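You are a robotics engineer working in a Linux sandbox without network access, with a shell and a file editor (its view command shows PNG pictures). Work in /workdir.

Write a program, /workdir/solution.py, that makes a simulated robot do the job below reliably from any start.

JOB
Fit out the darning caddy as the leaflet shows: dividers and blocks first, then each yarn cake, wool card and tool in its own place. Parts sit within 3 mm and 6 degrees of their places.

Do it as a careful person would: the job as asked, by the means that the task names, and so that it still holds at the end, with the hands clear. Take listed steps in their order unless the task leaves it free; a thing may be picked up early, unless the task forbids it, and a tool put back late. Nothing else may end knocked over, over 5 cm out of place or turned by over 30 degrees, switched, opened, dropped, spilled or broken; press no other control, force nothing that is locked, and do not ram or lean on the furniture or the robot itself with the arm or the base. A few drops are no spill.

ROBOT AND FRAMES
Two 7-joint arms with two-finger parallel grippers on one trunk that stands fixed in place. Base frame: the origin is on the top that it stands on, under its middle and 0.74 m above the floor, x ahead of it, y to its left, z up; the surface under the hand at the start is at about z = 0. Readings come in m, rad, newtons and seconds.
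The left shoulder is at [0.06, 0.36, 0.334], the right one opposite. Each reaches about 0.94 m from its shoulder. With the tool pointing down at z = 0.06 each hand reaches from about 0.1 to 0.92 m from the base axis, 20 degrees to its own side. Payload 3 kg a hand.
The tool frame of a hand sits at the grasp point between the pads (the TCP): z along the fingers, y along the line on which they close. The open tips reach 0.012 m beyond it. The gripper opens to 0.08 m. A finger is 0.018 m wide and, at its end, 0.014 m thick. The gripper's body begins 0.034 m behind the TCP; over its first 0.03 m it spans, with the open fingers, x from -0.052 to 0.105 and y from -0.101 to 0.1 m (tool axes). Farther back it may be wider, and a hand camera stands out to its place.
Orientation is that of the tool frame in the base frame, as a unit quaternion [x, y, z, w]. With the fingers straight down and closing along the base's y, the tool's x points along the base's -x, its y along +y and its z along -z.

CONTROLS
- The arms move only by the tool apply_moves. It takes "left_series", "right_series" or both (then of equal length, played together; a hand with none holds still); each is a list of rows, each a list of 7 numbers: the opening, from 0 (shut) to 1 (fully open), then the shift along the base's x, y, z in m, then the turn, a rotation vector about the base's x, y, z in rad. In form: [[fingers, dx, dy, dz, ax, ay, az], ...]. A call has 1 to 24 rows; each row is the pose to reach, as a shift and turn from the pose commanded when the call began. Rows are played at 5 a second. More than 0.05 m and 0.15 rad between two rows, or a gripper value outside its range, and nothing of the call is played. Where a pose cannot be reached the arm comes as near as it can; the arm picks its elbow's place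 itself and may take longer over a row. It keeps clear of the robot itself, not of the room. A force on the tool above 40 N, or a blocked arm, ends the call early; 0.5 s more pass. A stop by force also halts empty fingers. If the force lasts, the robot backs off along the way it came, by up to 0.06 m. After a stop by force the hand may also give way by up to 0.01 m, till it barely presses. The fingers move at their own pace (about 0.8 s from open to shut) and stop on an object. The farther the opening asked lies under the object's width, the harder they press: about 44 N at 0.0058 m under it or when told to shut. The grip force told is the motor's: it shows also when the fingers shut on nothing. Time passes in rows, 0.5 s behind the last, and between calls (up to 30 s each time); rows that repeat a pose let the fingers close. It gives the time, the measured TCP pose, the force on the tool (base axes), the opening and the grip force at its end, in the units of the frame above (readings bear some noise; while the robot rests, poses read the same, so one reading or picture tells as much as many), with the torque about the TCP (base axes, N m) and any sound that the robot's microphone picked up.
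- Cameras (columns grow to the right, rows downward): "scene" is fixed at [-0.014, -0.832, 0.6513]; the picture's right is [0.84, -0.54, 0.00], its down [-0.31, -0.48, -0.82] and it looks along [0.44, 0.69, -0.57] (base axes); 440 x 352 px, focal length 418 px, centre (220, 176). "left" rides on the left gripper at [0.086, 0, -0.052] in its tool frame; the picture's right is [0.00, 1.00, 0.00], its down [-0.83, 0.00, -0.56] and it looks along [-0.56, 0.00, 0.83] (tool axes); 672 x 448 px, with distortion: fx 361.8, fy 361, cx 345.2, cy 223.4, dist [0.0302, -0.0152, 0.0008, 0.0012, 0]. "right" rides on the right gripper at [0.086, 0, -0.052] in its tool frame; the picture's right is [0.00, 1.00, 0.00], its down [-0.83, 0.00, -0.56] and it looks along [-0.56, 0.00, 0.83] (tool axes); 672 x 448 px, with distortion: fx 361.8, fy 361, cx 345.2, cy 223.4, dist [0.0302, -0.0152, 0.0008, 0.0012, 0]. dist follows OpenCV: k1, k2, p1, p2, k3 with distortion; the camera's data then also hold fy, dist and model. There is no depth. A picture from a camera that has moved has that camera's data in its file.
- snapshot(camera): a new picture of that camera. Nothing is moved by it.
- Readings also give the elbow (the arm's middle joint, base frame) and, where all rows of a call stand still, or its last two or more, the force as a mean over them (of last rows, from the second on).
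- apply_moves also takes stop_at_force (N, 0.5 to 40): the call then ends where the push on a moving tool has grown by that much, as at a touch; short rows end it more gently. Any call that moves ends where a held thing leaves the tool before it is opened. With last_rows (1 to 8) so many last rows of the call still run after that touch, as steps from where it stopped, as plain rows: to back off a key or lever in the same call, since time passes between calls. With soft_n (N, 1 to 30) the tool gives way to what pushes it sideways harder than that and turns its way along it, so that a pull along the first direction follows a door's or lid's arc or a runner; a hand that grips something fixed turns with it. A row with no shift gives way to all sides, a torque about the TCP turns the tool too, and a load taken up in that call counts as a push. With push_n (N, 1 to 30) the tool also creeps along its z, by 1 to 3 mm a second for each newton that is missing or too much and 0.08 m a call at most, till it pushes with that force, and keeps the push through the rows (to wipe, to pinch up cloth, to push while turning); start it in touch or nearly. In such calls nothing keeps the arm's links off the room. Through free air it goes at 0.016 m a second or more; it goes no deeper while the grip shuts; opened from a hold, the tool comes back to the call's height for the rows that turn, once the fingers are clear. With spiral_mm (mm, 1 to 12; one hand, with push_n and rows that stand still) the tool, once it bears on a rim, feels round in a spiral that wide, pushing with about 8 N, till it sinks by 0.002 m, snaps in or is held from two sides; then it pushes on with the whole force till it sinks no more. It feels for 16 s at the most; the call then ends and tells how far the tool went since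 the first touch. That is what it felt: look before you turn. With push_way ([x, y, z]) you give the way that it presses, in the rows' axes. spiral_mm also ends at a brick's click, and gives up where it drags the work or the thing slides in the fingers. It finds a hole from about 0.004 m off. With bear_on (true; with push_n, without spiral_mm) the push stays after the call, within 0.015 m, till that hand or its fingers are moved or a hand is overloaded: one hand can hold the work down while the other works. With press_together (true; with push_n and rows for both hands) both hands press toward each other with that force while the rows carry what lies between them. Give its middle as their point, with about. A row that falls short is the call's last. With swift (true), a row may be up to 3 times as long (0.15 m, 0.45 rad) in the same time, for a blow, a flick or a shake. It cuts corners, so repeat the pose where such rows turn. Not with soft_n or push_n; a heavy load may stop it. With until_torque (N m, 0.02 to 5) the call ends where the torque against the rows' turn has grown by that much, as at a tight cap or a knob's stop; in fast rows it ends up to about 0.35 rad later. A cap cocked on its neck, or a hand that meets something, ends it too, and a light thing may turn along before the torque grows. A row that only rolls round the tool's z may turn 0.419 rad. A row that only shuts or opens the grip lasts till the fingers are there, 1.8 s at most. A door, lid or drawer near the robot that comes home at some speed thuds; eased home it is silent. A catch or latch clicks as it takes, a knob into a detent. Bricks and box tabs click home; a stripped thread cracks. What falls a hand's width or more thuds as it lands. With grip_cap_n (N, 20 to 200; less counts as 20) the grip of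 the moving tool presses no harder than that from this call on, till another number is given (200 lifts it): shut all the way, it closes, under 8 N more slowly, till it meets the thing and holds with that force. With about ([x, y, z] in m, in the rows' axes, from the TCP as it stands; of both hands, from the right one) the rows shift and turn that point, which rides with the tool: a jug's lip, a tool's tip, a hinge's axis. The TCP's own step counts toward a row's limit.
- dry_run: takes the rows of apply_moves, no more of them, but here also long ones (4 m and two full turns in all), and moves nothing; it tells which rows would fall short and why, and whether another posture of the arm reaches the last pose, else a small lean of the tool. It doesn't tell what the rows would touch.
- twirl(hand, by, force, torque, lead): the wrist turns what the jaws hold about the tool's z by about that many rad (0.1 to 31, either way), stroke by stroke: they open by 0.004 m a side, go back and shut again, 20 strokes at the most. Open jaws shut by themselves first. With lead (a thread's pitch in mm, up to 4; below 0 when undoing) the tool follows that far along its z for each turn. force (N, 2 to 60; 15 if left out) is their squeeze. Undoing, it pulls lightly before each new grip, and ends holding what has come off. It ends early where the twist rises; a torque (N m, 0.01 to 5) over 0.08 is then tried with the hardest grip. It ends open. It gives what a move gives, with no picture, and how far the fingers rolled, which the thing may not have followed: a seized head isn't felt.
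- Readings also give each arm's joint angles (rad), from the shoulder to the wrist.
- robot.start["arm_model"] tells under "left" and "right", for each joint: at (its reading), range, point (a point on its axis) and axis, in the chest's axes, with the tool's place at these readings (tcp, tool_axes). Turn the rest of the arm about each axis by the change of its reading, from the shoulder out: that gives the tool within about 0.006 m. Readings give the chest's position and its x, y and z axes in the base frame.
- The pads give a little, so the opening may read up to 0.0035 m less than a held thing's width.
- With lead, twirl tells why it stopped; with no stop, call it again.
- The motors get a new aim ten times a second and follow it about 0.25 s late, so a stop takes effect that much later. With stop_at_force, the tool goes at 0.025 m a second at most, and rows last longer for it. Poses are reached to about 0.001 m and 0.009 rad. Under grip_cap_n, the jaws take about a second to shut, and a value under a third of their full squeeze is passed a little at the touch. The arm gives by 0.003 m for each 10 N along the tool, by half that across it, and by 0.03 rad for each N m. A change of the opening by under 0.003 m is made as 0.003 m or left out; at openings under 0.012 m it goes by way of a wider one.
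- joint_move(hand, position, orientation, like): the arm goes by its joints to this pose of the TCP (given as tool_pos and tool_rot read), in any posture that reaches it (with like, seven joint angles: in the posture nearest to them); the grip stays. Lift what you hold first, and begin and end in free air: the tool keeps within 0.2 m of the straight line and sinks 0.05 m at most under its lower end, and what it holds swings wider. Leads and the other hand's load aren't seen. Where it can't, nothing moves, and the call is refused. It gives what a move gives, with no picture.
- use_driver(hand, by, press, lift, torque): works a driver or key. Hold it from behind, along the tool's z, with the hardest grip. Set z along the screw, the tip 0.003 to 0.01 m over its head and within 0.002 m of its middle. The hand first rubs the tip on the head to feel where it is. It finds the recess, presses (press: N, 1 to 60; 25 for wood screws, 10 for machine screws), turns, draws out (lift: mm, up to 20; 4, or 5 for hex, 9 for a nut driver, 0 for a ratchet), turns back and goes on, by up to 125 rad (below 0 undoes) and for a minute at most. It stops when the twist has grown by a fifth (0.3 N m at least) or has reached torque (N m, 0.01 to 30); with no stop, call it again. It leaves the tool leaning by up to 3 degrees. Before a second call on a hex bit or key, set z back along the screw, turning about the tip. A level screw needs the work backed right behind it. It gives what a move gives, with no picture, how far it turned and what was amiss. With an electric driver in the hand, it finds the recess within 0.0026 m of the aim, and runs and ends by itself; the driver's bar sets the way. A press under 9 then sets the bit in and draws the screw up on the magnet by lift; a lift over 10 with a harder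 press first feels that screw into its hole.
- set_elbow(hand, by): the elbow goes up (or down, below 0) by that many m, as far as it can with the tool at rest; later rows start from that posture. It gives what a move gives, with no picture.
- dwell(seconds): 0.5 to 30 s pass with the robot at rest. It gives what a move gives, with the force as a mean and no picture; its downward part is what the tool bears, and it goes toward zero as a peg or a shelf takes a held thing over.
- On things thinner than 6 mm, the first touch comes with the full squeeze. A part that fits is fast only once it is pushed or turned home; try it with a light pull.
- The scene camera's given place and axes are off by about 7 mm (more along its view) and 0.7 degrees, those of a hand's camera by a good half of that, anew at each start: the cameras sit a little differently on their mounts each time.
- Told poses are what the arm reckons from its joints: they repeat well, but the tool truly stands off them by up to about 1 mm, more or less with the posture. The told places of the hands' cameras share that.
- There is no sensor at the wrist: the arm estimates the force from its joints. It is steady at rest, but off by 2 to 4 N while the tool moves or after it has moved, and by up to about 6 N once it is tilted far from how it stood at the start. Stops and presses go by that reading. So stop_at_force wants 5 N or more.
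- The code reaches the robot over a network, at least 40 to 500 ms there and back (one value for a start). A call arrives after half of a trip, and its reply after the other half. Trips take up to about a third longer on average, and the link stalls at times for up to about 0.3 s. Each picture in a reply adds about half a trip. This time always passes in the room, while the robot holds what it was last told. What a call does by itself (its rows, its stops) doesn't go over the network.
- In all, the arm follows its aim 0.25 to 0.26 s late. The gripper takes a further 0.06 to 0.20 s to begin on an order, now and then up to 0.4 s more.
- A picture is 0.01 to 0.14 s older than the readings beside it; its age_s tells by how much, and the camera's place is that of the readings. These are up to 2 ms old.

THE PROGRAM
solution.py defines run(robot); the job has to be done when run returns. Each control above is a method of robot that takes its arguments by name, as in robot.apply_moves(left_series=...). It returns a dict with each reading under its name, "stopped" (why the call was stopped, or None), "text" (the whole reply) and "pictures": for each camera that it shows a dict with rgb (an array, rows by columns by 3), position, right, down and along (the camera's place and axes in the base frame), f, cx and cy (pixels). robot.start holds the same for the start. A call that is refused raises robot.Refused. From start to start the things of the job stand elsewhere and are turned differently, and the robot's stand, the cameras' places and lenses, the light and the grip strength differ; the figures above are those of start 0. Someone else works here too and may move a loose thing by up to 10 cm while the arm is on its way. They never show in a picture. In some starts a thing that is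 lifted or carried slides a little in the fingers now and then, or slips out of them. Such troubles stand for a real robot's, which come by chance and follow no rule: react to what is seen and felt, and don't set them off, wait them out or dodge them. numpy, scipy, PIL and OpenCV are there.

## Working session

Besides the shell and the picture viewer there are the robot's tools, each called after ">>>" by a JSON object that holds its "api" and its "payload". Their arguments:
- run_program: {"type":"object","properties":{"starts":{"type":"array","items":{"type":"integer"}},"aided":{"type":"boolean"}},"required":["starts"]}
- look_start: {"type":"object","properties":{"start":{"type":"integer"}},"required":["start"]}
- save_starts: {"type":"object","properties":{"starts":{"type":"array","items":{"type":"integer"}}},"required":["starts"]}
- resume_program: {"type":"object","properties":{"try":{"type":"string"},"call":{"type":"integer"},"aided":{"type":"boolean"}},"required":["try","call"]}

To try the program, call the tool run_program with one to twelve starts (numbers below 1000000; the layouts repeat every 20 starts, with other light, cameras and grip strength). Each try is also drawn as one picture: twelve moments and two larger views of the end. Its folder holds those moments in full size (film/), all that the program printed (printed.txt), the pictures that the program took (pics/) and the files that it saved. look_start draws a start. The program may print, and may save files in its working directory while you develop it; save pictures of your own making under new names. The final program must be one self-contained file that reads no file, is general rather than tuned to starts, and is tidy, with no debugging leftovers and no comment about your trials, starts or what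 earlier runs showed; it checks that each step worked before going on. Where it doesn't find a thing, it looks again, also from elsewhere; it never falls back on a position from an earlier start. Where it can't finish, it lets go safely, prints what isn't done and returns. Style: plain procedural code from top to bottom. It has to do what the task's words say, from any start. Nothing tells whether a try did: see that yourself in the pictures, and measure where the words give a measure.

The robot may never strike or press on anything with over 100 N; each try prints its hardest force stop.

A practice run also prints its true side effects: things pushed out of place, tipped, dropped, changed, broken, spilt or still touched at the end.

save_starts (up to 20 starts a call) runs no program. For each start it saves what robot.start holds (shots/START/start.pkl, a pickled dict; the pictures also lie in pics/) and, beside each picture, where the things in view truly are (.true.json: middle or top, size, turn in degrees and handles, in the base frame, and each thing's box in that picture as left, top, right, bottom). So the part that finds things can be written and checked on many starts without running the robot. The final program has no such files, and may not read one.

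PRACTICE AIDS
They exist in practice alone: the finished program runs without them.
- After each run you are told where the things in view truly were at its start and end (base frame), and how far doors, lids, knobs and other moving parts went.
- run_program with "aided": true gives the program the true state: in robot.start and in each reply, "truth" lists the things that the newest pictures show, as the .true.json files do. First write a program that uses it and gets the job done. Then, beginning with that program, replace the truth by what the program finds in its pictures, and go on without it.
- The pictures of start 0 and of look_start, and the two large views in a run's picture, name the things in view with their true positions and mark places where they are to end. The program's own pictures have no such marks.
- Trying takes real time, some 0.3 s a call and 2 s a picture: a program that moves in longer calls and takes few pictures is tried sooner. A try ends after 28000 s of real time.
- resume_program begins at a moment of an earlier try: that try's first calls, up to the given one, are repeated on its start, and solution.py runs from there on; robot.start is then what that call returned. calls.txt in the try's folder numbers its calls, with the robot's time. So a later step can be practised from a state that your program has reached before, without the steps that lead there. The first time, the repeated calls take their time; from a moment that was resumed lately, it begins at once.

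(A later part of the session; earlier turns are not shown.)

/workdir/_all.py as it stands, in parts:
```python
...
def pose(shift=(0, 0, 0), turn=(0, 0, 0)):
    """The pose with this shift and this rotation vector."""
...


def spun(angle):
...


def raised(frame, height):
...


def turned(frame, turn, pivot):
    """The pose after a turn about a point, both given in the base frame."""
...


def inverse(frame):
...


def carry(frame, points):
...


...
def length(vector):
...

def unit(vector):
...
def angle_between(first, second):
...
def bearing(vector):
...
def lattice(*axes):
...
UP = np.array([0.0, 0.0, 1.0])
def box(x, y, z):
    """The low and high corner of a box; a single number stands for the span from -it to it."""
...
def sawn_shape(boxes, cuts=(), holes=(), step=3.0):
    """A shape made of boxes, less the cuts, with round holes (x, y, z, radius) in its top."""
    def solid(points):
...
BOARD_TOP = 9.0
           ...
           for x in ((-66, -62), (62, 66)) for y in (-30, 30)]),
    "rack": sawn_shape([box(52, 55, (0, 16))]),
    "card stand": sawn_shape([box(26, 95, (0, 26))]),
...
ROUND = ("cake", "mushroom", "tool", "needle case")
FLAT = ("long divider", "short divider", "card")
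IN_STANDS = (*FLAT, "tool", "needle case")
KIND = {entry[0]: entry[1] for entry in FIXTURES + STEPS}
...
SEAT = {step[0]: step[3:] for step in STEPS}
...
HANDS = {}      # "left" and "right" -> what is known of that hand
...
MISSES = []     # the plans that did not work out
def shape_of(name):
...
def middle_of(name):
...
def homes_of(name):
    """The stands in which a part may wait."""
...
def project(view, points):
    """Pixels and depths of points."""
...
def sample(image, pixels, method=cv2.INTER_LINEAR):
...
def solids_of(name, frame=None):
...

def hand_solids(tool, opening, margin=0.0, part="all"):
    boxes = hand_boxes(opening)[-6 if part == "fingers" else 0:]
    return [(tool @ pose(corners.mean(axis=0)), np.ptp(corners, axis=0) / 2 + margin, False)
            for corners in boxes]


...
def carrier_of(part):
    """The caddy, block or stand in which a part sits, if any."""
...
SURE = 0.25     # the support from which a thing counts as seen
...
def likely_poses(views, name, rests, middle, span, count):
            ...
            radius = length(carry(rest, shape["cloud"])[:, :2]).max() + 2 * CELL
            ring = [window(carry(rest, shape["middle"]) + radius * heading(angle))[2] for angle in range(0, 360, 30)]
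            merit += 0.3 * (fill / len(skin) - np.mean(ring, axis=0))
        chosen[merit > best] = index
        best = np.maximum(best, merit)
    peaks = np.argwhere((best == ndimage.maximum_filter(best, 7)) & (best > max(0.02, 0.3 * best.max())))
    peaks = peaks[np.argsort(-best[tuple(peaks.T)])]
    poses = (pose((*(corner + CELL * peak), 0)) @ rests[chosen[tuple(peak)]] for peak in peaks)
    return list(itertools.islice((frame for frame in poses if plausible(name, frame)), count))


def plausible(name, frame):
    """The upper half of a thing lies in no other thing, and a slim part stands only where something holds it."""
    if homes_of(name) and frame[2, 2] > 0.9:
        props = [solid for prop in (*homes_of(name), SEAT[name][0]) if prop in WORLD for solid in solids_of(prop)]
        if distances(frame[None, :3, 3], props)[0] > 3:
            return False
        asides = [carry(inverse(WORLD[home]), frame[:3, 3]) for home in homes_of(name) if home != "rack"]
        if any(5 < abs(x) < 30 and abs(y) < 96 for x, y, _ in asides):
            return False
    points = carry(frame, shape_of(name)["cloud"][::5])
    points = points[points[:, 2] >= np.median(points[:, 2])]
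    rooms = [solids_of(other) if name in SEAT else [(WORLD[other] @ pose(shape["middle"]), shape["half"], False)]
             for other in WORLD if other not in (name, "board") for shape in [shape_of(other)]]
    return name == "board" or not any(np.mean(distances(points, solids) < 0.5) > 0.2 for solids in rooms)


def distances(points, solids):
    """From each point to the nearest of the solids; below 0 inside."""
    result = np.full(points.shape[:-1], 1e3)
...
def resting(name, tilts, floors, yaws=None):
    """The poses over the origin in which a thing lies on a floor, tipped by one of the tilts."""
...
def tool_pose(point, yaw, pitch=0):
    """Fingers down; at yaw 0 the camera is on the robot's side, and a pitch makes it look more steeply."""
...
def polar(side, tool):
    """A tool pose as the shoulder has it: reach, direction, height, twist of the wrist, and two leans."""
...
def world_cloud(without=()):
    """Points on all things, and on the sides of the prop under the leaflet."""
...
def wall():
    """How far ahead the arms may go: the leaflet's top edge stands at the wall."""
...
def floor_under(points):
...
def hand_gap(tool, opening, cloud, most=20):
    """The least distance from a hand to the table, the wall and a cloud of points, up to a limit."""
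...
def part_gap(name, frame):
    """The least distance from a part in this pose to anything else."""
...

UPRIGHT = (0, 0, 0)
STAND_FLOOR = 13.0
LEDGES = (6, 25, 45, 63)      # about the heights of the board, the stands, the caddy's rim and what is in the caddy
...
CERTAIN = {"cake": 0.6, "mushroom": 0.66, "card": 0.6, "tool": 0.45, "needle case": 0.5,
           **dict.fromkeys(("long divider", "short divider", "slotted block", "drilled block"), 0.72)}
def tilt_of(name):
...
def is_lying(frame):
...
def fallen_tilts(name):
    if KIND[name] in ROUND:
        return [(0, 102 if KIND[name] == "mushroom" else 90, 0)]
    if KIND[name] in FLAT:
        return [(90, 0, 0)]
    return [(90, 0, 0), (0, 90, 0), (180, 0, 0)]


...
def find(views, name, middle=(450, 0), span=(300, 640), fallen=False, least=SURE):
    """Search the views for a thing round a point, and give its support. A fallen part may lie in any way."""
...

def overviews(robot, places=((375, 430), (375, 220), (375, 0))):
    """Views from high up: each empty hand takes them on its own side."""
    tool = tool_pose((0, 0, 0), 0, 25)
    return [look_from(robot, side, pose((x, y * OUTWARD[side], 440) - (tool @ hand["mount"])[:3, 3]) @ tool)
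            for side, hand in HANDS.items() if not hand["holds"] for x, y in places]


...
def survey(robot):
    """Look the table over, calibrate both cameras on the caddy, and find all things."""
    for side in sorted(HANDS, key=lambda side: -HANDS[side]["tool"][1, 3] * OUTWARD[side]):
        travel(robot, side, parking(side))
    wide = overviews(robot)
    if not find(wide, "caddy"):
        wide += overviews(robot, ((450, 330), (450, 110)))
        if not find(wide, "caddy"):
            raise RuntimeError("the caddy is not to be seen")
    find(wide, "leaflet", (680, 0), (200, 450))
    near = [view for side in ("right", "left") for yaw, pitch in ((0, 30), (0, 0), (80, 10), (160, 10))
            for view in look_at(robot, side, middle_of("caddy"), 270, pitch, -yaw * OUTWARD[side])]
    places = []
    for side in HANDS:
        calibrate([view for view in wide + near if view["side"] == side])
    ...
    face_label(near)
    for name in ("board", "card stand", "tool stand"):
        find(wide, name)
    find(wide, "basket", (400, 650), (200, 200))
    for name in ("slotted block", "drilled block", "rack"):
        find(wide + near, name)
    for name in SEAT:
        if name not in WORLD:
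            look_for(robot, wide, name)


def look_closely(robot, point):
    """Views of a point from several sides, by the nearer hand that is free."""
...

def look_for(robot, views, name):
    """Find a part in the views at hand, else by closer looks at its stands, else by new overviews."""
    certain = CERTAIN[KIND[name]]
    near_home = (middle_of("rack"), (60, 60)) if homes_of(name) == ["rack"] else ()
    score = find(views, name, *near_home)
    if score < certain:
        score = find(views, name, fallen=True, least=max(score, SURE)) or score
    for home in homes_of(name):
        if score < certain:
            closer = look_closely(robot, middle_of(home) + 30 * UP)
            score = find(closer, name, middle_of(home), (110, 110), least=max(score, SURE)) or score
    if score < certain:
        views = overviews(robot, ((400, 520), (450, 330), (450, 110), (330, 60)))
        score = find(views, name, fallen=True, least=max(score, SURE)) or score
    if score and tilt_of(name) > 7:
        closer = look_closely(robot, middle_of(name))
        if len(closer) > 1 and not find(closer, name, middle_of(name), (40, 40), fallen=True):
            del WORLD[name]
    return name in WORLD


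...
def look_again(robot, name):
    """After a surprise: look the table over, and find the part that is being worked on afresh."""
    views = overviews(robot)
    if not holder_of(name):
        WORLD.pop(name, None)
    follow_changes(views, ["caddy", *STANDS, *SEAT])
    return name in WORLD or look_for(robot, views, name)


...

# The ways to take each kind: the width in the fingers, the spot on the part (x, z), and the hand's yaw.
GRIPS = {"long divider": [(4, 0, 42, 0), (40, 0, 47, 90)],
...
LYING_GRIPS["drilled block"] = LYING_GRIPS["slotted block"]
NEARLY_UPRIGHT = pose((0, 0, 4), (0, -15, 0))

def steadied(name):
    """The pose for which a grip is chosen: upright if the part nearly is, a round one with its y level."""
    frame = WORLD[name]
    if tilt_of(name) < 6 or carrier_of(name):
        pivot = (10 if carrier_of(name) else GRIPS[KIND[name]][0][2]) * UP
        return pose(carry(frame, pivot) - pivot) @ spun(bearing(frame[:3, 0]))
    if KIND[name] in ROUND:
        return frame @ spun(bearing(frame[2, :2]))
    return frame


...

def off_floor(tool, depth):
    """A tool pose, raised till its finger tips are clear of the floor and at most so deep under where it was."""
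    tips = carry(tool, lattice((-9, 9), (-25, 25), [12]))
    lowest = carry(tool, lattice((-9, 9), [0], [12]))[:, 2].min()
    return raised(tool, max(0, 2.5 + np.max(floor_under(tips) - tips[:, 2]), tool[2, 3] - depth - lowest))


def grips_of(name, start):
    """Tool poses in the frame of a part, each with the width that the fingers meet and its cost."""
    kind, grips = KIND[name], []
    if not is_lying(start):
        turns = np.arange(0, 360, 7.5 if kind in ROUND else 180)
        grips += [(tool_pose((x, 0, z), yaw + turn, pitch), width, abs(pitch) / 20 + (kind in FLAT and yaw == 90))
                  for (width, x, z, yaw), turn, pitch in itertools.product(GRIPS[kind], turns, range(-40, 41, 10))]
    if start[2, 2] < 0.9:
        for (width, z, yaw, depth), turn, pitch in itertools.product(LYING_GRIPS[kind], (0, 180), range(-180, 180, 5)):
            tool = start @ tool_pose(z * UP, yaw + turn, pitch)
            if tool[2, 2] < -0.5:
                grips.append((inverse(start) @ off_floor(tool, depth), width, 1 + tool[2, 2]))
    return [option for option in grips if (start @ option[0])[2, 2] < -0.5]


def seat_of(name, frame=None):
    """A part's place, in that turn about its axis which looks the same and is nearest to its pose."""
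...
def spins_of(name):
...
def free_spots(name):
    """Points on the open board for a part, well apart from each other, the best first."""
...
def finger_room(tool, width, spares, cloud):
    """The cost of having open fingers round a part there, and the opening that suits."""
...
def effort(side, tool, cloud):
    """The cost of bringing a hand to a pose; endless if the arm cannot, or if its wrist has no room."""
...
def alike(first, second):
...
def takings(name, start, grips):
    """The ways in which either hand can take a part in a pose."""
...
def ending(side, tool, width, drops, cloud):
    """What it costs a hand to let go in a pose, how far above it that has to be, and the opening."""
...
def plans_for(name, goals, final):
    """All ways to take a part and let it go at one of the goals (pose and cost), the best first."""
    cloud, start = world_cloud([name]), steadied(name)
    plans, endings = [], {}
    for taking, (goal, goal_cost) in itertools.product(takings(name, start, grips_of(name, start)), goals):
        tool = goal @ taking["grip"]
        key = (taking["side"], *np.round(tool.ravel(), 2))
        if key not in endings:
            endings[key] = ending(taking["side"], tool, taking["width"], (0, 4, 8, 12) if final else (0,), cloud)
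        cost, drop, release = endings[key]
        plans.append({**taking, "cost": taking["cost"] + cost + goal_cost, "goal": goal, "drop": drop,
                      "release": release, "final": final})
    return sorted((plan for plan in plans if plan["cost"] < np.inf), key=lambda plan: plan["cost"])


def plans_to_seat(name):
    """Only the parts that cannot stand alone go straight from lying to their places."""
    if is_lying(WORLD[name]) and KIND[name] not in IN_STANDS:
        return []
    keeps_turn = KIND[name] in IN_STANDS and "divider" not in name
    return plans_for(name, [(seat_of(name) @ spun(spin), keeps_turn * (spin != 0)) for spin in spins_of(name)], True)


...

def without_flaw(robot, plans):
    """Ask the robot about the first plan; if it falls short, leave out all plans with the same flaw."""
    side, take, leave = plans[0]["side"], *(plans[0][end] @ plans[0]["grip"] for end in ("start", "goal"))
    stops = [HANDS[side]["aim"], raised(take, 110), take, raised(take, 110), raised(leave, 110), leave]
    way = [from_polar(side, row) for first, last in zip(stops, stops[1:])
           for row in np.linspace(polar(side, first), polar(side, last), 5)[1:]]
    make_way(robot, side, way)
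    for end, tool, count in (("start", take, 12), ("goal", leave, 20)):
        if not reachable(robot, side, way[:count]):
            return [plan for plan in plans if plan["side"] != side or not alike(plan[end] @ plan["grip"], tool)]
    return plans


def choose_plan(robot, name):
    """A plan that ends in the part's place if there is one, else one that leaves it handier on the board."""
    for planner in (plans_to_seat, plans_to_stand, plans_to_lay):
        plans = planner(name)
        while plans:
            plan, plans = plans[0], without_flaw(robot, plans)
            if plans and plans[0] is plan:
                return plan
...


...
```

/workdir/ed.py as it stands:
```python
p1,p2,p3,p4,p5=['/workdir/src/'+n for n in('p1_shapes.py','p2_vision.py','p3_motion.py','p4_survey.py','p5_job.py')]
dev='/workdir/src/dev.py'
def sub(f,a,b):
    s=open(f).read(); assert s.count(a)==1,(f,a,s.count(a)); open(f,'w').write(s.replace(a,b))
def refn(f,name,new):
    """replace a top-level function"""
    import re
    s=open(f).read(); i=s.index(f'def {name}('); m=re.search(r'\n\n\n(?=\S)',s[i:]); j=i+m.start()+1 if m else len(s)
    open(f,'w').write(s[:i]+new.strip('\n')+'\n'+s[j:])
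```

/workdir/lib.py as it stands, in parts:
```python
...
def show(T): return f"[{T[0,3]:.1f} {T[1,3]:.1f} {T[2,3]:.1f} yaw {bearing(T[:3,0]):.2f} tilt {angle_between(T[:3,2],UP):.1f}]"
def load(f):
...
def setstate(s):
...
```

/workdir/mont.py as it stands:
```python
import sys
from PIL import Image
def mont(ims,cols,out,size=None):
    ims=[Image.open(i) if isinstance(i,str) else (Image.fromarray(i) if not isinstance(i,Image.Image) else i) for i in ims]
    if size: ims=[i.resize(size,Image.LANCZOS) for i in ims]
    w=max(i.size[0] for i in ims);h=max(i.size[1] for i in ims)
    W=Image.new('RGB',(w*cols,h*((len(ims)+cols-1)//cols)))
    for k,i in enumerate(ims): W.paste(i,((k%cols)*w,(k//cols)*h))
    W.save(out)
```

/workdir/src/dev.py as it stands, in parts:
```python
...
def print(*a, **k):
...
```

View /workdir/v/a.png

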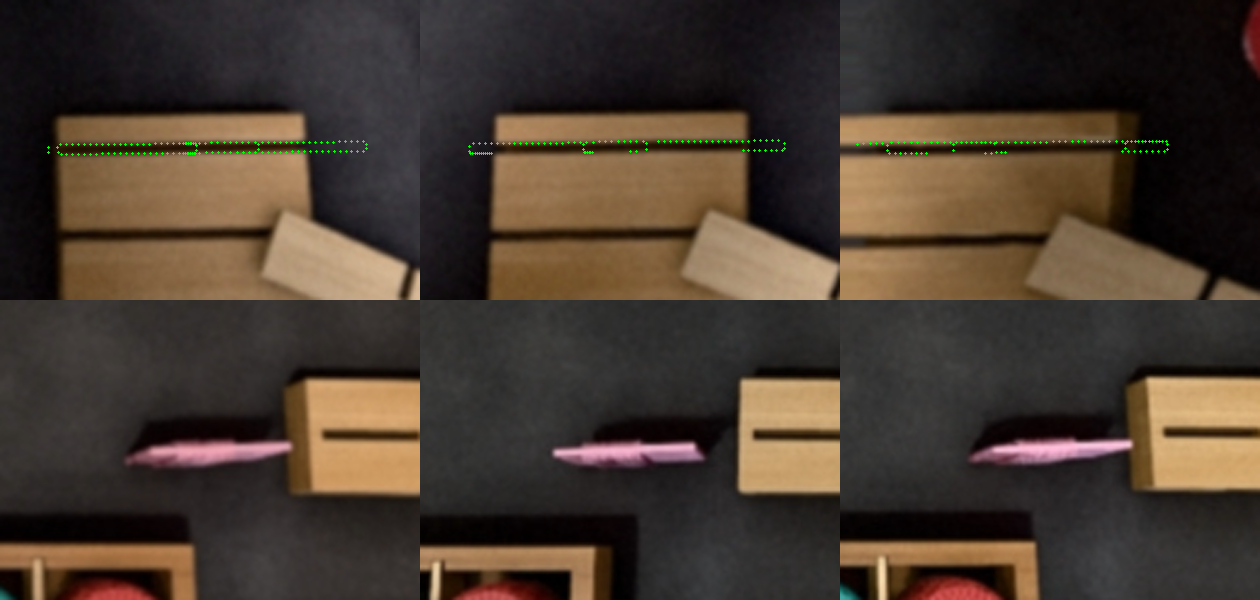

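```bash
cd /workdir && cp -r src src_bak2 && python3 - <<'EOF'
from ed import *
sub(p1,'''    "rack": sawn_shape([box(52, 55, (0, 16))]),''','''    "rack": sawn_shape([box(52, 55, (0, 16))], [box((x - 2.6, x + 2.6), 55, (4, 16)) for x in (-38, 0, 38)]),''')
refn(p2,'plausible','''def plausible(name, frame):
    """The core of a thing lies in no other thing, but for its foot in a slot or hole. A tool cannot stand free."""
    shape, props = shape_of(name), []
    if homes_of(name) and frame[2, 2] > 0.9:
        props = [prop for prop in (*homes_of(name), SEAT[name][0]) if prop in WORLD and prop != "caddy"]
        solids = [solid for prop in props for solid in solids_of(prop)]
        if KIND[name] in ROUND and distances(frame[None, :3, 3], solids)[0] > 3:
            return False
        asides = [carry(inverse(WORLD[home]), frame[:3, 3]) for home in homes_of(name) if home != "rack"]
        if any(5 < abs(x) < 30 and abs(y) < 96 and z < 20 for x, y, z in asides):
            return False
    core = np.maximum(shape["half"] - 6, 0)
    points = carry(frame, np.clip(shape["cloud"][::5], shape["middle"] - core, shape["middle"] + core))
    rooms = [solids_of(other) if name in SEAT else [(pose(middle_of(other)) @ spun(bearing(WORLD[other][:3, 0])),
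                                                     shape_of(other)["half"], False)]
             for other in WORLD if other not in (name, "board", *props)]
    return name == "board" or not any(np.mean(distances(points, solids) < 0) > 0.2 for solids in rooms)
''')
sub(p2,'''[(pose(middle_of(other)) @ spun(bearing(WORLD[other][:3, 0])),
                                                     shape_of(other)["half"], False)]''','''[hull_of(other)]''')
sub(p2,'''def hand_solids(''','''def hull_of(name):
    """The box round a thing, as a solid."""
    return WORLD[name] @ pose(shape_of(name)["middle"]), shape_of(name)["half"], False


def hand_solids(''')
sub(p4,'''    if KIND[name] in FLAT:
        return [(90, 0, 0)]
    return''','''    if KIND[name] in FLAT:
        return [(90, 0, 0), (0, 90, 0)][:1 + (KIND[name] == "card")]
    return''')
sub(p4,'''def overviews(robot, places=((375, 430), (375, 220), (375, 0))):''','''def overviews(robot, places):''')
sub(p4,'''UPRIGHT = (0, 0, 0)
''','''# Where the left camera takes overviews; the right one takes them opposite.
IN_A_ROW = ((375, 430), (375, 220), (375, 0))
STAGGERED = ((410, 500), (320, 290), (460, 150), (330, 30))

UPRIGHT = (0, 0, 0)
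''')
sub(p4,'''    wide = overviews(robot)
    if not find(wide, "caddy"):
        wide += overviews(robot, ((450, 330), (450, 110)))''','''    wide = overviews(robot, IN_A_ROW)
    if not find(wide, "caddy"):
        wide += overviews(robot, STAGGERED)''')
refn(p4,'look_for','''def face_wool(views, name):
    """Turn a card's pose so that the wool is wound nearer to its top than to its foot."""
    evidence = 0
    for view in views:
        low, middle, high = (sample(view["rgb"], project(view, carry(WORLD[name], points))[0][None])[0].mean(axis=0)
                             for z in (19, 31, 43) for points in [lattice(range(-15, 16, 5), [0], [z])])
        evidence += length(middle - low) - length(middle - high)
    if evidence < 0:
        WORLD[name] = turned(WORLD[name], 180 * WORLD[name][:3, 1], middle_of(name))


def look_for(robot, views, name, more_places):
    """Find a part in the views at hand, else by closer looks at its stands, else by more overviews."""
    certain = CERTAIN[KIND[name]]
    least = max(SURE, 0.6 * certain)
    near_home = (middle_of("rack"), (60, 60)) if homes_of(name) == ["rack"] else ()
    score = find(views, name, *near_home)
    if score < certain:
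        score = find(views, name, fallen=True, least=max(score, least)) or score
    for home in homes_of(name):
        if score < certain:
            closer = look_closely(robot, middle_of(home) + 30 * UP)
            score = find(closer, name, middle_of(home), (110, 110), least=max(score, SURE)) or score
    if score < certain:
        score = find(views + overviews(robot, more_places), name, fallen=True, least=max(score, least)) or score
    if score and (tilt_of(name) > 7 or score < certain):
        closer = look_closely(robot, middle_of(name))
        if len(closer) > 1 and not find(closer, name, middle_of(name), (40, 40), fallen=True, least=least):
            del WORLD[name]
        elif KIND[name] == "card" and not carrier_of(name):
            face_wool(closer, name)
    return name in WORLD
''')
sub(p4,'look_for(robot, wide, name)','look_for(robot, wide, name, STAGGERED)')
sub(p4,'''    views = overviews(robot)
''','''    views = overviews(robot, STAGGERED)
''')
sub(p4,'look_for(robot, views, name)\n','look_for(robot, views, name, IN_A_ROW)\n') if 'look_for(robot, views, name)\n' in open(p4).read() else sub(p4,'or look_for(robot, views, name)','or look_for(robot, views, name, IN_A_ROW)')

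s=open(p5).read()
a=s.index('# The ways to take each kind'); b=s.index('NEARLY_UPRIGHT =')
s=s[:a]+'''# The ways to take each kind: the width in the fingers, the spot on the part (x, z), and the axis they close along.
GRIPS = {"long divider": [(4, 0, 42, "y"), (40, 0, 47, "x")],
         "short divider": [(4, 0, 41, "y"), (4, 17, 32, "y"), (4, -17, 32, "y"), (25, 0, 47, "x")],
         "block": [(54, 0, 44, "y"), (58, 0, 44, "x")],
         "cake": [(49, 0, 44.5, "y")], "mushroom": [(19, 0, 66, "y")], "card": [(3, 0, 64, "y")],
         "tool": [(12, 0, 57, "y")], "needle case": [(16, 0, 65, "y")]}
# The same for parts that lie, and how far under the spot the finger tips may go.
LYING_GRIPS = {
    "long divider": [(40, 0, 43, "x", -0.5), *[(30, x, 15, "z", -0.5) for x in (-70, -45, 45, 70)]],
    "short divider": [(25, 0, 42, "x", -0.5), *[(30, x, 15, "z", -0.5) for x in (-50, -26, 26, 50)]],
    "card": [(44, 0, 54, "x", 0.8), (44, 0, 12, "x", 0.8), (62, 0, 31, "z", 0.8), (3, 0, 60, "y", 6)],
    "block": [(54, 0, 28, "y", -4), (58, 0, 28, "x", -3), (54, 0, 14, "y", 6), (58, 0, 14, "x", 6)],
    "cake": [(49, 0, 30, "y", 22), (49, 0, 40, "y", 22)],
    "mushroom": [(19, 0, 62, "y", 12), (19, 0, 72, "y", 12), (50, 0, 8, "y", 22)],
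    "tool": [(12, 0, 50, "y", 3.5)], "needle case": [(16, 0, 60, "y", 5.5)]}
CLOSING = {"x": (0, 0, 90), "y": (0, 0, 0), "z": (90, 0, 0)}
'''+s[b:]
open(p5,'w').write(s)
sub(p5,'''        pivot = (10 if carrier_of(name) else GRIPS[KIND[name]][0][2]) * UP''','''        pivot = (10 if carrier_of(name) else 2 * shape_of(name)["half"][2] - 5) * UP''')
refn(p5,'grips_of','''def grips_of(name, start):
    """Tool poses in the frame of a part, each with the width that the fingers meet and its cost."""
    kind, grips = "block" if "block" in name else KIND[name], []
    if not is_lying(start):
        turns = np.arange(0, 360, 7.5 if kind in ROUND else 180)
        for (width, x, z, axis), turn, pitch in itertools.product(GRIPS[kind], turns, range(-40, 41, 10)):
            grip = pose((x, 0, z), CLOSING[axis]) @ tool_pose((0, 0, 0), turn, pitch)
            grips.append((grip, width, abs(pitch) / 20 + (kind in FLAT and axis == "x")))
    if start[2, 2] < 0.9:
        for (width, x, z, axis, depth), turn, pitch in itertools.product(LYING_GRIPS[kind], (0, 180), range(0, 360, 5)):
            tool = start @ pose((x, 0, z), CLOSING[axis]) @ tool_pose((0, 0, 0), turn, pitch)
            if tool[2, 2] < -0.5:
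                grips.append((inverse(start) @ off_floor(tool, depth), width, 1 + tool[2, 2]))
    return [option for option in grips if (start @ option[0])[2, 2] < -0.5]
''')
refn(p5,'takings','''def takings(side, name, start, grips):
    """The ways in which a hand can take a part in a pose."""
    cloud = world_cloud([name])
    own = carry(start, shape_of(name)["cloud"])
    for grip, width, grip_cost in grips:
        cost = effort(side, start @ grip, cloud)
        if cost < np.inf and hand_gap(start @ grip, width + 7, own) > 0.3:
            room_cost, opening = finger_room(start @ grip, width, (24, 14, 7), cloud)
            misses = sum((miss["name"], miss["side"]) == (name, side) and alike(miss["grip"], grip) for miss in MISSES)
            if room_cost < np.inf:
                yield {"name": name, "side": side, "start": start, "grip": grip, "width": width, "opening": opening,
                       "cost": cost + room_cost + grip_cost + misses}
''')
sub(p5,'''    plans, endings = [], {}
    for taking, (goal, goal_cost) in itertools.product(takings(name, start, grips_of(name, start)), goals):''','''    options = [taking for side in HANDS for taking in takings(side, name, start, grips_of(name, start))]
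    plans, endings = [], {}
    for taking, (goal, goal_cost) in itertools.product(options, goals):''')
s=open(p5).read()
a=s.index('def plans_to_seat'); b=s.index('def without_flaw')
s=s[:a]+'''def seated_goals(name):
    keeps_turn = KIND[name] in IN_STANDS and "divider" not in name
    return [(seat_of(name) @ spun(spin), keeps_turn * (spin != 0)) for spin in spins_of(name)]


def standing_goals(name, spots):
    """A round part that lies may be let go a little short of upright: it rights itself."""
    stances = [(np.eye(4), 0), (NEARLY_UPRIGHT, 1)][:1 + (KIND[name] in ROUND and is_lying(WORLD[name]))]
    return [(pose(spot) @ spun(spin) @ stance, 0.05 * rank + cost)
            for stance, cost in stances for rank, spot in enumerate(spots) for spin in range(0, 360, 30)]


def lying_goals(name):
    """Poses on the open board from which a hand can seat a slim part, or stand up any other."""
    cloud, spots, goals = world_cloud([name]), free_spots(name), []
    ends = seated_goals(name) if KIND[name] in IN_STANDS else standing_goals(name, spots[:2])
    rests = resting(name, fallen_tilts(name)[:1 + ("block" in name)], [0], [0])
    for rest in rests + [rest @ spun(180) for rest in rests if KIND[name] not in ROUND]:
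        grips = [option for spot in spots[:1] for option in grips_of(name, pose(spot) @ rest)]
        useful = {side: [(grip, width, cost) for grip, width, cost in grips
                         if any(ending(side, end @ grip, width, (0, 8), cloud)[0] < 6 for end, _ in ends)]
                  for side in HANDS}
        for spot, yaw in itertools.product(spots, range(0, 360, 30)):
            goal = pose(spot) @ spun(yaw) @ rest
            costs = [taking["cost"] for side in HANDS for taking in takings(side, name, goal, useful[side])]
            if costs and part_gap(name, raised(goal, 10)) > 9:
                goals.append((goal, min(costs) + 3 / len(costs)))
    return sorted(goals, key=lambda goal: goal[1])[:60]


def rounds_of_plans(name):
    """First the plans that seat a part, then those that stand it up on the board, then those that lay it handier.

    Only the parts that cannot stand alone go straight from lying to their places.
    """
    if KIND[name] in IN_STANDS or not is_lying(WORLD[name]):
        yield plans_for(name, seated_goals(name), True)
    if KIND[name] not in IN_STANDS:
        yield plans_for(name, standing_goals(name, free_spots(name)), False)
    if tilt_of(name) > 25:
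        yield plans_for(name, lying_goals(name), False)


'''+s[b:]
open(p5,'w').write(s)
sub(p5,'''    """A plan that ends in the part's place if there is one, else one that leaves it handier on the board."""
    for planner in (plans_to_seat, plans_to_stand, plans_to_lay):
        plans = planner(name)
''','''    """The best plan that the robot itself finds within its reach."""
    for plans in rounds_of_plans(name):
''')
EOF
cat > t3.py <<'EOF'
from lib import *
def top(name,n=2):
    t=time.time()
    for k,plans in enumerate(rounds_of_plans(name)):
        print(name,show(WORLD[name]),'round',k,len(plans),round(time.time()-t,1))
        first=plans[:1]
        for _ in range(n):
            if not plans: break
            p=plans[0]; print('  ',p['side'],round(p['cost'],1),p['width'],p['opening'],p['release'],p['drop'],p['grip'][:3,3].round(),round(angle_between(p['grip'][:3,2],-UP)),polar(p['side'],p['start']@p['grip']).round(),polar(p['side'],p['goal']@p['grip']).round(),show(p['goal']))
            plans=[o for o in plans if o['side']!=p['side'] or not alike(o['grip'],p['grip'])]
        if first: return first[0]
def chain(name,n=1):
    for _ in range(3):
        p=top(name,n)
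        if not p or p['final']: return
        WORLD[name]=p['goal'] if p['goal'][2,2]<.9 else pose((*p['goal'][:2,3],9))
def st(run,call): setstate(pickle.load(open(f'runs/{run}/state_{call}.pkl','rb')))
def last(run,k=-1): setstate(pickle.load(open(sorted(glob.glob(f'runs/{run}/state_*.pkl'),key=lambda f:int(f.split('_')[-1][:-4]))[k],'rb')))
if __name__=='__main__':
    st('022_start40',231); chain('left short divider')
    st('022_start36',180); chain('right short divider')
    st('022_start35',876); chain('blue card')
    last('018_start23'); chain('mushroom')
    last('018_start34'); chain('yellow cake')
EOF
python3 t3.py
```

```text
left short divider [305.9 170.8 24.7 yaw 98.68 tilt 57.2] round 0 0 0.7
left short divider [305.9 170.8 24.7 yaw 98.68 tilt 57.2] round 1 0 10.5
right short divider [324.2 211.3 17.2 yaw -113.91 tilt 85.1] round 0 1 2.0
   right 6.7 25 49.0 39.0 8 [-2. 15. 43.] 55 [ 630.   69.   36. -140.    8.  -30.] [469.  51.  57.  -7.  -1.  55.] [355.4 -9.3 14.0 yaw -0.01 tilt 0.5]
blue card [455.9 -224.1 39.2 yaw -90.12 tilt 116.9] round 0 0 1.1
blue card [455.9 -224.1 39.2 yaw -90.12 tilt 116.9] round 1 131 30.1
   left 3.5 44 68.0 58.0 0 [-0. 12.  6.] 90 [700. -57.  48. -79.  -0.  27.] [458. -12.  25.  -3.  -0.  -0.] [504.9 266.8 12.3 yaw 30.00 tilt 90.0]
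blue card [504.9 266.8 12.3 yaw 30.00 tilt 90.0] round 0 23 2.0
   left 1.8 44 68.0 58.0 0 [ 0. 14. 54.] 60 [492. -17.  26.   2.  -0.  30.] [402. -55.  95. 101.  -0. -60.] [303.4 29.1 40.7 yaw 90.37 tilt 0.3]Traceback (most recent call last):
  File "/workdir/t3.py", line 23, in <module>
    last('018_start23'); chain('mushroom')
                         ~~~~~^^^^^^^^^^^^
  File "/workdir/t3.py", line 14, in chain
    p=top(name,n)
  File "/workdir/t3.py", line 4, in top
    for k,plans in enumerate(rounds_of_plans(name)):
                   ~~~~~~~~~^^^^^^^^^^^^^^^^^^^^^^^
  File "/workdir/_all.py", line 1520, in rounds_of_plans
    yield plans_for(name, standing_goals(name, free_spots(name)), False)
                                               ~~~~~~~~~~^^^^^^
  File "/workdir/_all.py", line 1411, in free_spots
    room = room_at(name, points)
  File "/workdir/_all.py", line 1404, in room_at
    for solid in solids_of(other)])
                 ~~~~~~~~~^^^^^^^
  File "/workdir/_all.py", line 389, in solids_of
    return [(frame @ pose(middle), half, is_round) for middle, half, is_round in shape_of(name)["solids"]]
                                                                                 ~~~~~~~~^^^^^^
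  File "/workdir/_all.py", line 282, in shape_of
    return SHAPES[KIND[name]]
                  ~~~~^^^^^^
KeyError: 'first stand'
```

```bash
cd /workdir && cat > t8.py <<'EOF'
from t3 import *
st('022_start40',231); n='left short divider'
start=steadied(n); g=grips_of(n,start); print(len(g))
for side in HANDS:
    T=list(takings(side,n,start,g)); print(side,len(T),[(t['width'],t['grip'][:3,3].round().tolist(),round(t['cost'],1)) for t in T[:6]])
G=lying_goals(n); print(len(G)); 
for a,c in G[:5]: print(show(a),c)
cloud=world_cloud([n]); rest=resting(n,[(90,0,0)],[0],[0])[0]
for r in (rest,rest@spun(180)):
  for grip,w,c in grips_of(n,pose((450,100,9))@r):
    for side in HANDS:
        for e,_ in seated_goals(n):
            k=ending(side,e@grip,w,(0,8),cloud)
            if k[0]<np.inf: print(side,w,grip[:3,3].round(),round(angle_between(grip[:3,2],-UP)),k,polar(side,e@grip).round())
EOF
python3 t8.py
```

```text
216
left 0 []
right 0 []
42
[270.8 98.0 11.0 yaw 120.00 tilt 90.0] 1.869829460190786
[480.8 143.1 11.0 yaw -60.00 tilt 90.0] 2.6746706080483658
[480.8 143.1 11.0 yaw 120.00 tilt 90.0] 2.6746706080483658
[270.9 -232.0 11.0 yaw -60.00 tilt 90.0] 3.069699688803604
[270.9 -232.0 11.0 yaw 120.00 tilt 90.0] 3.069699688803604
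left 25 [ 0. 15. 42.] 35 (np.float64(0.4118532488347984), 0, 39.0) [516. -55.  59.  10.  -0.  35.]
right 25 [ 0. 15. 42.] 35 (np.float64(0.007418751566748582), 0, 39.0) [438.  48.  59.  -3.   0.  35.]
left 25 [ 0. 15. 42.] 40 (np.float64(0.7646038714749447), 0, 39.0) [516. -55.  59.  10.  -0.  40.]
right 25 [ 0. 15. 42.] 40 (np.float64(0.007478252958885818), 0, 39.0) [438.  48.  59.  -3.   0.  40.]
left 25 [ 0. 15. 42.] 45 (np.float64(1.0014738667388094), 0, 39.0) [516. -55.  59.  10.  -0.  45.]
right 25 [ 0. 15. 42.] 45 (np.float64(0.0075128309091540045), 0, 39.0) [438.  48.  59.  -3.   0.  45.]
left 25 [ 0. 15. 42.] 50 (np.float64(2.73060065674086), 8, 39.0) [516. -55.  59.  10.  -0.  50.]
right 25 [ 0. 15. 42.] 50 (np.float64(0.1274354801784498), 0, 39.0) [439.  48.  59.  -3.   0.  50.]
right 25 [ 0. 15. 42.] 55 (np.float64(0.610298296822881), 0, 39.0) [439.  48.  59.  -3.   0.  55.]
right 25 [ 0. 15. 42.] 60 (np.float64(1.2465689246148273), 0, 39.0) [439.  48.  59.  -3.   0.  60.]
right 25 [ 0. 15. 42.] 65 (np.float64(3.4281021618114242), 8, 39.0) [438.  48.  59.  -3.   0.  65.]
left 25 [ 0. 15. 42.] 45 (np.float64(2.2714925330540985), 8, 39.0) [491. -53.  59.   8.  -0. -45.]
left 25 [ 0. 15. 42.] 40 (np.float64(0.16851204377714357), 0, 39.0) [491. -53.  59.   8.  -0. -40.]
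left 25 [ 0. 15. 42.] 35 (np.float64(0.1592517175995436), 0, 39.0) [492. -53.  59.   8.  -0. -35.]
left 25 [ 0. 14. 42.] 30 (np.float64(0.16115896531183335), 0, 39.0) [492. -53.  59.   8.  -0. -30.]
left 25 [  0. -15.  42.] 45 (np.float64(2.2714925330540985), 8, 39.0) [491. -53.  59.   8.  -0. -45.]
left 25 [  0. -15.  42.] 40 (np.float64(0.1685120437771436), 0, 39.0) [491. -53.  59.   8.  -0. -40.]
left 25 [  0. -15.  42.] 35 (np.float64(0.15925171759954365), 0, 39.0) [492. -53.  59.   8.  -0. -35.]
left 25 [  0. -14.  42.] 30 (np.float64(0.16115896531183332), 0, 39.0) [492. -53.  59.   8.  -0. -30.]
left 25 [  0. -15.  42.] 35 (np.float64(0.41185324883479796), 0, 39.0) [516. -55.  59.  10.  -0.  35.]
right 25 [  0. -15.  42.] 35 (np.float64(0.007418751566748582), 0, 39.0) [438.  48.  59.  -3.   0.  35.]
left 25 [  0. -15.  42.] 40 (np.float64(0.764603871474945), 0, 39.0) [516. -55.  59.  10.  -0.  40.]
right 25 [  0. -15.  42.] 40 (np.float64(0.007478252958885818), 0, 39.0) [438.  48.  59.  -3.   0.  40.]
left 25 [  0. -15.  42.] 45 (np.float64(1.0014738667388094), 0, 39.0) [516. -55.  59.  10.  -0.  45.]
right 25 [  0. -15.  42.] 45 (np.float64(0.0075128309091540045), 0, 39.0) [438.  48.  59.  -3.   0.  45.]
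left 25 [  0. -15.  42.] 50 (np.float64(2.7306006567408607), 8, 39.0) [516. -55.  59.  10.  -0.  50.]
right 25 [  0. -15.  42.] 50 (np.float64(0.1274354801784498), 0, 39.0) [439.  48.  59.  -3.   0.  50.]
right 25 [  0. -15.  42.] 55 (np.float64(0.6102982968228801), 0, 39.0) [439.  48.  59.  -3.   0.  55.]
right 25 [  0. -15.  42.] 60 (np.float64(1.2465689246148255), 0, 39.0) [439.  48.  59.  -3.   0.  60.]
right 25 [  0. -15.  42.] 65 (np.float64(3.4281021618114234), 8, 39.0) [438.  48.  59.  -3.   0.  65.]
```

```bash
cd /workdir && python3 - <<'EOF'
from ed import *
refn(p5,'off_floor','''def off_floor(tool, depth):
    """A tool pose, drawn up till its finger tips are clear of the floor and at most so deep under where it was."""
    upward = unit(UP - tool[2, 1] * tool[:3, 1])
    tips = carry(tool, lattice((-9, 9), (-25, 25), [12]))
    needs = [0, *((tool[:3, 3] - tips) @ upward - depth), *((floor_under(tips) + 2.5 - tips[:, 2]) / upward[2])]
    return pose(max(needs) * upward) @ tool
''')
sub(p5,'''            if tool[2, 2] < -0.5:
                grips.append((inverse(start) @ off_floor(tool, depth), width, 1 + tool[2, 2]))
''','''            if tool[2, 2] < -0.5:
                grips.append((inverse(start) @ off_floor(tool, depth), width, 1.3 + tool[2, 2]))
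                if kind in FLAT and tool[2, 3] > BOARD_TOP + 10:
                    grips.append((inverse(start) @ off_floor(tool, depth + 5), width, 1 + tool[2, 2]))
''')
s=open('t3.py').read()
s=s.replace("""    last('018_start23'); chain('mushroom')
    last('018_start34'); chain('yellow cake')""","""    st('021_start43',372); chain('mushroom')
    last('021_start54',5); chain('yellow cake')""")
open('t3.py','w').write(s)
EOF
python3 t3.py
```

```text
left short divider [305.9 170.8 24.7 yaw 98.68 tilt 57.2] round 0 0 1.8
left short divider [305.9 170.8 24.7 yaw 98.68 tilt 57.2] round 1 128 13.5
   left 7.1 30 54.0 44.0 0 [-50.  15.  15.] 90 [351. -43.  45.  12.  33.  18.] [ 583.  -73.   26. -122.    0.   20.] [270.9 -232.0 11.0 yaw -60.00 tilt 90.0]
left short divider [270.9 -232.0 11.0 yaw -60.00 tilt 90.0] round 0 3 1.5
   left 2.6 25 49.0 39.0 0 [-0. 15. 42.] 40 [637. -74.  26. -31.  -0.  50.] [491. -53.  59.   8.  -0. -40.] [353.1 -49.2 16.7 yaw -0.03 tilt 0.2]
right short divider [324.2 211.3 17.2 yaw -113.91 tilt 85.1] round 0 1 3.2
   right 7.0 25 49.0 39.0 8 [ 0. 15. 43.] 55 [ 628.   69.   36. -140.    8.  -30.] [470.  51.  57.  -6.  -1.  55.] [355.4 -9.3 14.0 yaw -0.01 tilt 0.5]
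blue card [455.9 -224.1 39.2 yaw -90.12 tilt 116.9] round 0 0 1.6
blue card [455.9 -224.1 39.2 yaw -90.12 tilt 116.9] round 1 131 33.0
   left 4.1 44 68.0 58.0 0 [ 0. 12.  6.] 90 [700. -57.  48. -79.  -0.  27.] [458. -12.  25.  -3.  -0.  -0.] [504.9 266.8 12.3 yaw 30.00 tilt 90.0]
blue card [504.9 266.8 12.3 yaw 30.00 tilt 90.0] round 0 23 2.1
   left 2.1 44 68.0 58.0 0 [ 0. 14. 54.] 60 [492. -17.  26.   2.  -0.  30.] [402. -55.  95. 101.  -0. -60.] [303.4 29.1 40.7 yaw 90.37 tilt 0.3]
mushroom [601.5 -201.0 26.7 yaw -170.10 tilt 103.2] round 0 0 1.6
mushroom [601.5 -201.0 26.7 yaw -170.10 tilt 103.2] round 1 0 26.8
yellow cake [535.8 345.4 22.2 yaw 13.45 tilt 88.4] round 0 42 14.0
   left 3.2 49 73.0 63.0 0 [ 0.  0. 40.] 75 [ 516.   -2.   23. -137.   -0.  -13.] [464. -32.  52. -13.  -0.  60.] [452.4 101.5 13.0 yaw -90.00 tilt 15.0]
yellow cake [452.4 101.5 9.0 yaw 0.00 tilt 0.0] round 0 10530 11.9
   left 0.9 49 73.0 63.0 0 [ 0.  0. 44.] 0 [470. -33.  54.   3.   0.   0.] [392. -45.  61. -60.  -0.   0.] [335.4 81.0 16.3 yaw -75.00 tilt 0.1]
```

```bash
cd /workdir && cat > t8.py <<'EOF'
from t3 import *
st('021_start43',372); n='mushroom'
print(show(WORLD['leaflet']),wall())
start=steadied(n); g=grips_of(n,start); print(len(g))
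for side in HANDS:
    T=list(takings(side,n,start,g)); print(side,len(T),[(t['width'],t['grip'][:3,3].round().tolist(),round(angle_between(t['grip'][:3,2],-UP)),round(t['cost'],1),polar(side,start@t['grip']).round().tolist()) for t in T[:6]])
G=lying_goals(n); print(len(G)); 
for a,c in G[:5]+G[-2:]: print(show(a),c)
EOF
python3 t8.py; grep -A12 "def plans_to_lay" src_bak2/p5_job.py | head -3;  grep "find mushroom" runs/021_start43/trace.txt | head
```

```text
[580.1 66.6 1.8 yaw -0.04 tilt 55.0] 765.4390826438444
144
left 3 [(50, [-0.0, -0.0, 8.0], 125, np.float64(3.5), [786.0, -46.0, 25.0, -93.0, 0.0, 22.0]), (50, [-0.0, -0.0, 8.0], 130, np.float64(3.2), [786.0, -46.0, 25.0, -93.0, 0.0, 27.0]), (50, [-0.0, -0.0, 8.0], 135, np.float64(3.1), [786.0, -46.0, 25.0, -93.0, 0.0, 32.0])]
right 3 [(50, [-0.0, -0.0, 8.0], 125, np.float64(2.4), [572.0, 16.0, 25.0, 115.0, 0.0, 22.0]), (50, [-0.0, -0.0, 8.0], 130, np.float64(2.3), [572.0, 16.0, 25.0, 115.0, 0.0, 27.0]), (50, [-0.0, -0.0, 8.0], 135, np.float64(2.4), [572.0, 16.0, 25.0, 115.0, 0.0, 32.0])]
60
[519.3 -294.0 35.1 yaw 90.00 tilt 102.0] 1.4019147071472995
[363.8 -299.2 35.1 yaw 120.00 tilt 102.0] 1.4750223553163793
[498.8 -299.5 35.1 yaw 120.00 tilt 102.0] 1.4761493572192341
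[490.9 366.1 35.1 yaw 90.00 tilt 102.0] 1.708701892988507
[541.6 420.5 35.1 yaw 60.00 tilt 102.0] 1.7095388219347603
[541.1 124.4 35.1 yaw -30.00 tilt 102.0] 5.5650245284923034
[284.9 -313.9 35.1 yaw 30.00 tilt 102.0] 7.3963820747930855
def plans_to_lay(name):
    """A part that lies where it cannot be stood up is first laid where it can."""
    if tilt_of(name) < 25:
[57 96s]   find mushroom True [601.5 -201.0 26.7 yaw -170.1 tilt 103.2] 0.75 v 0 6
[396 633s]   find mushroom True [601.2 -200.7 27.3 yaw 171.0 tilt 103.2] 0.70 v 108 6
[418 686s]   find mushroom True [601.3 -200.7 27.3 yaw -170.3 tilt 103.6] 0.75 v 114 6
```

```bash
cd /workdir && python3 - <<'EOF'
from ed import *
sub(p5,'''    for rest in rests + [rest @ spun(180) for rest in rests if KIND[name] not in ROUND]:''','''    for rest in [rest @ spun(spin) for rest in rests for spin in (0, 180)[KIND[name] in ROUND:]]:''')
s=open(p5).read()
a=s.index('def lying_goals'); b=s.index('def rounds_of_plans')
s=s[:a]+s[a:b].replace('for rest in [rest @','for lying in [rest @').replace('pose(spot) @ rest)','pose(spot) @ lying)').replace('spun(yaw) @ rest\n','spun(yaw) @ lying\n')+s[b:]
open(p5,'w').write(s)
EOF
cat > t8.py <<'EOF'
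from t3 import *
st('021_start43',372); chain('mushroom')
last('021_start54',12); n='latch hook'
for yaw in (0,90,200):
    WORLD[n]=pose((400,-150,0))@resting(n,[(0,90,0)],[9],[yaw])[0]; chain(n)
EOF
ls runs/021_start54/state_* | tr '\n' ' '; sed -i "s/last('021_start54',12)/last('021_start36',12)/" t8.py; python3 t8.py
```

```text
runs/021_start54/state_104.pkl runs/021_start54/state_141.pkl runs/021_start54/state_183.pkl runs/021_start54/state_220.pkl runs/021_start54/state_258.pkl runs/021_start54/state_295.pkl runs/021_start54/state_335.pkl runs/021_start54/state_413.pkl runs/021_start54/state_57.pkl mushroom [601.5 -201.0 26.7 yaw -170.10 tilt 103.2] round 0 0 1.7
mushroom [601.5 -201.0 26.7 yaw -170.10 tilt 103.2] round 1 120 47.7
   right 3.9 50 57.0 64.0 0 [-0. -0.  8.] 130 [572.  16.  25. 115.   0.  27.] [490.   5.  33. -20.   0.  28.] [554.9 -314.5 35.1 yaw -150.00 tilt 102.0]
mushroom [554.9 -314.5 35.1 yaw -150.00 tilt 102.0] round 0 126 7.3
   right 2.1 19 43.0 33.0 0 [ 4.  0. 61.] 75 [443.   2.  26. -17.   0. -27.] [259.  44.  70.  31.  -0.  75.] [249.7 -184.4 9.0 yaw 120.00 tilt 0.0]
mushroom [249.7 -184.4 9.0 yaw 0.00 tilt 0.0] round 0 16099 6.4
   left 1.0 19 43.0 33.0 0 [ 0.  0. 66.] 0 [577. -71.  75. -19.   0.   0.] [392. -48.  84. -87.   0.  -0.] [323.3 69.4 17.5 yaw -45.00 tilt 0.2]
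latch hook [355.0 -150.0 14.9 yaw 0.00 tilt 90.0] round 0 0 0.8
latch hook [355.0 -150.0 14.9 yaw 0.00 tilt 90.0] round 1 0 32.6
latch hook [400.0 -195.0 14.9 yaw 90.00 tilt 90.0] round 0 0 0.4
latch hook [400.0 -195.0 14.9 yaw 90.00 tilt 90.0] round 1 0 26.3
latch hook [442.3 -134.6 14.9 yaw -160.00 tilt 90.0] round 0 0 0.8
latch hook [442.3 -134.6 14.9 yaw -160.00 tilt 90.0] round 1 0 26.4
```

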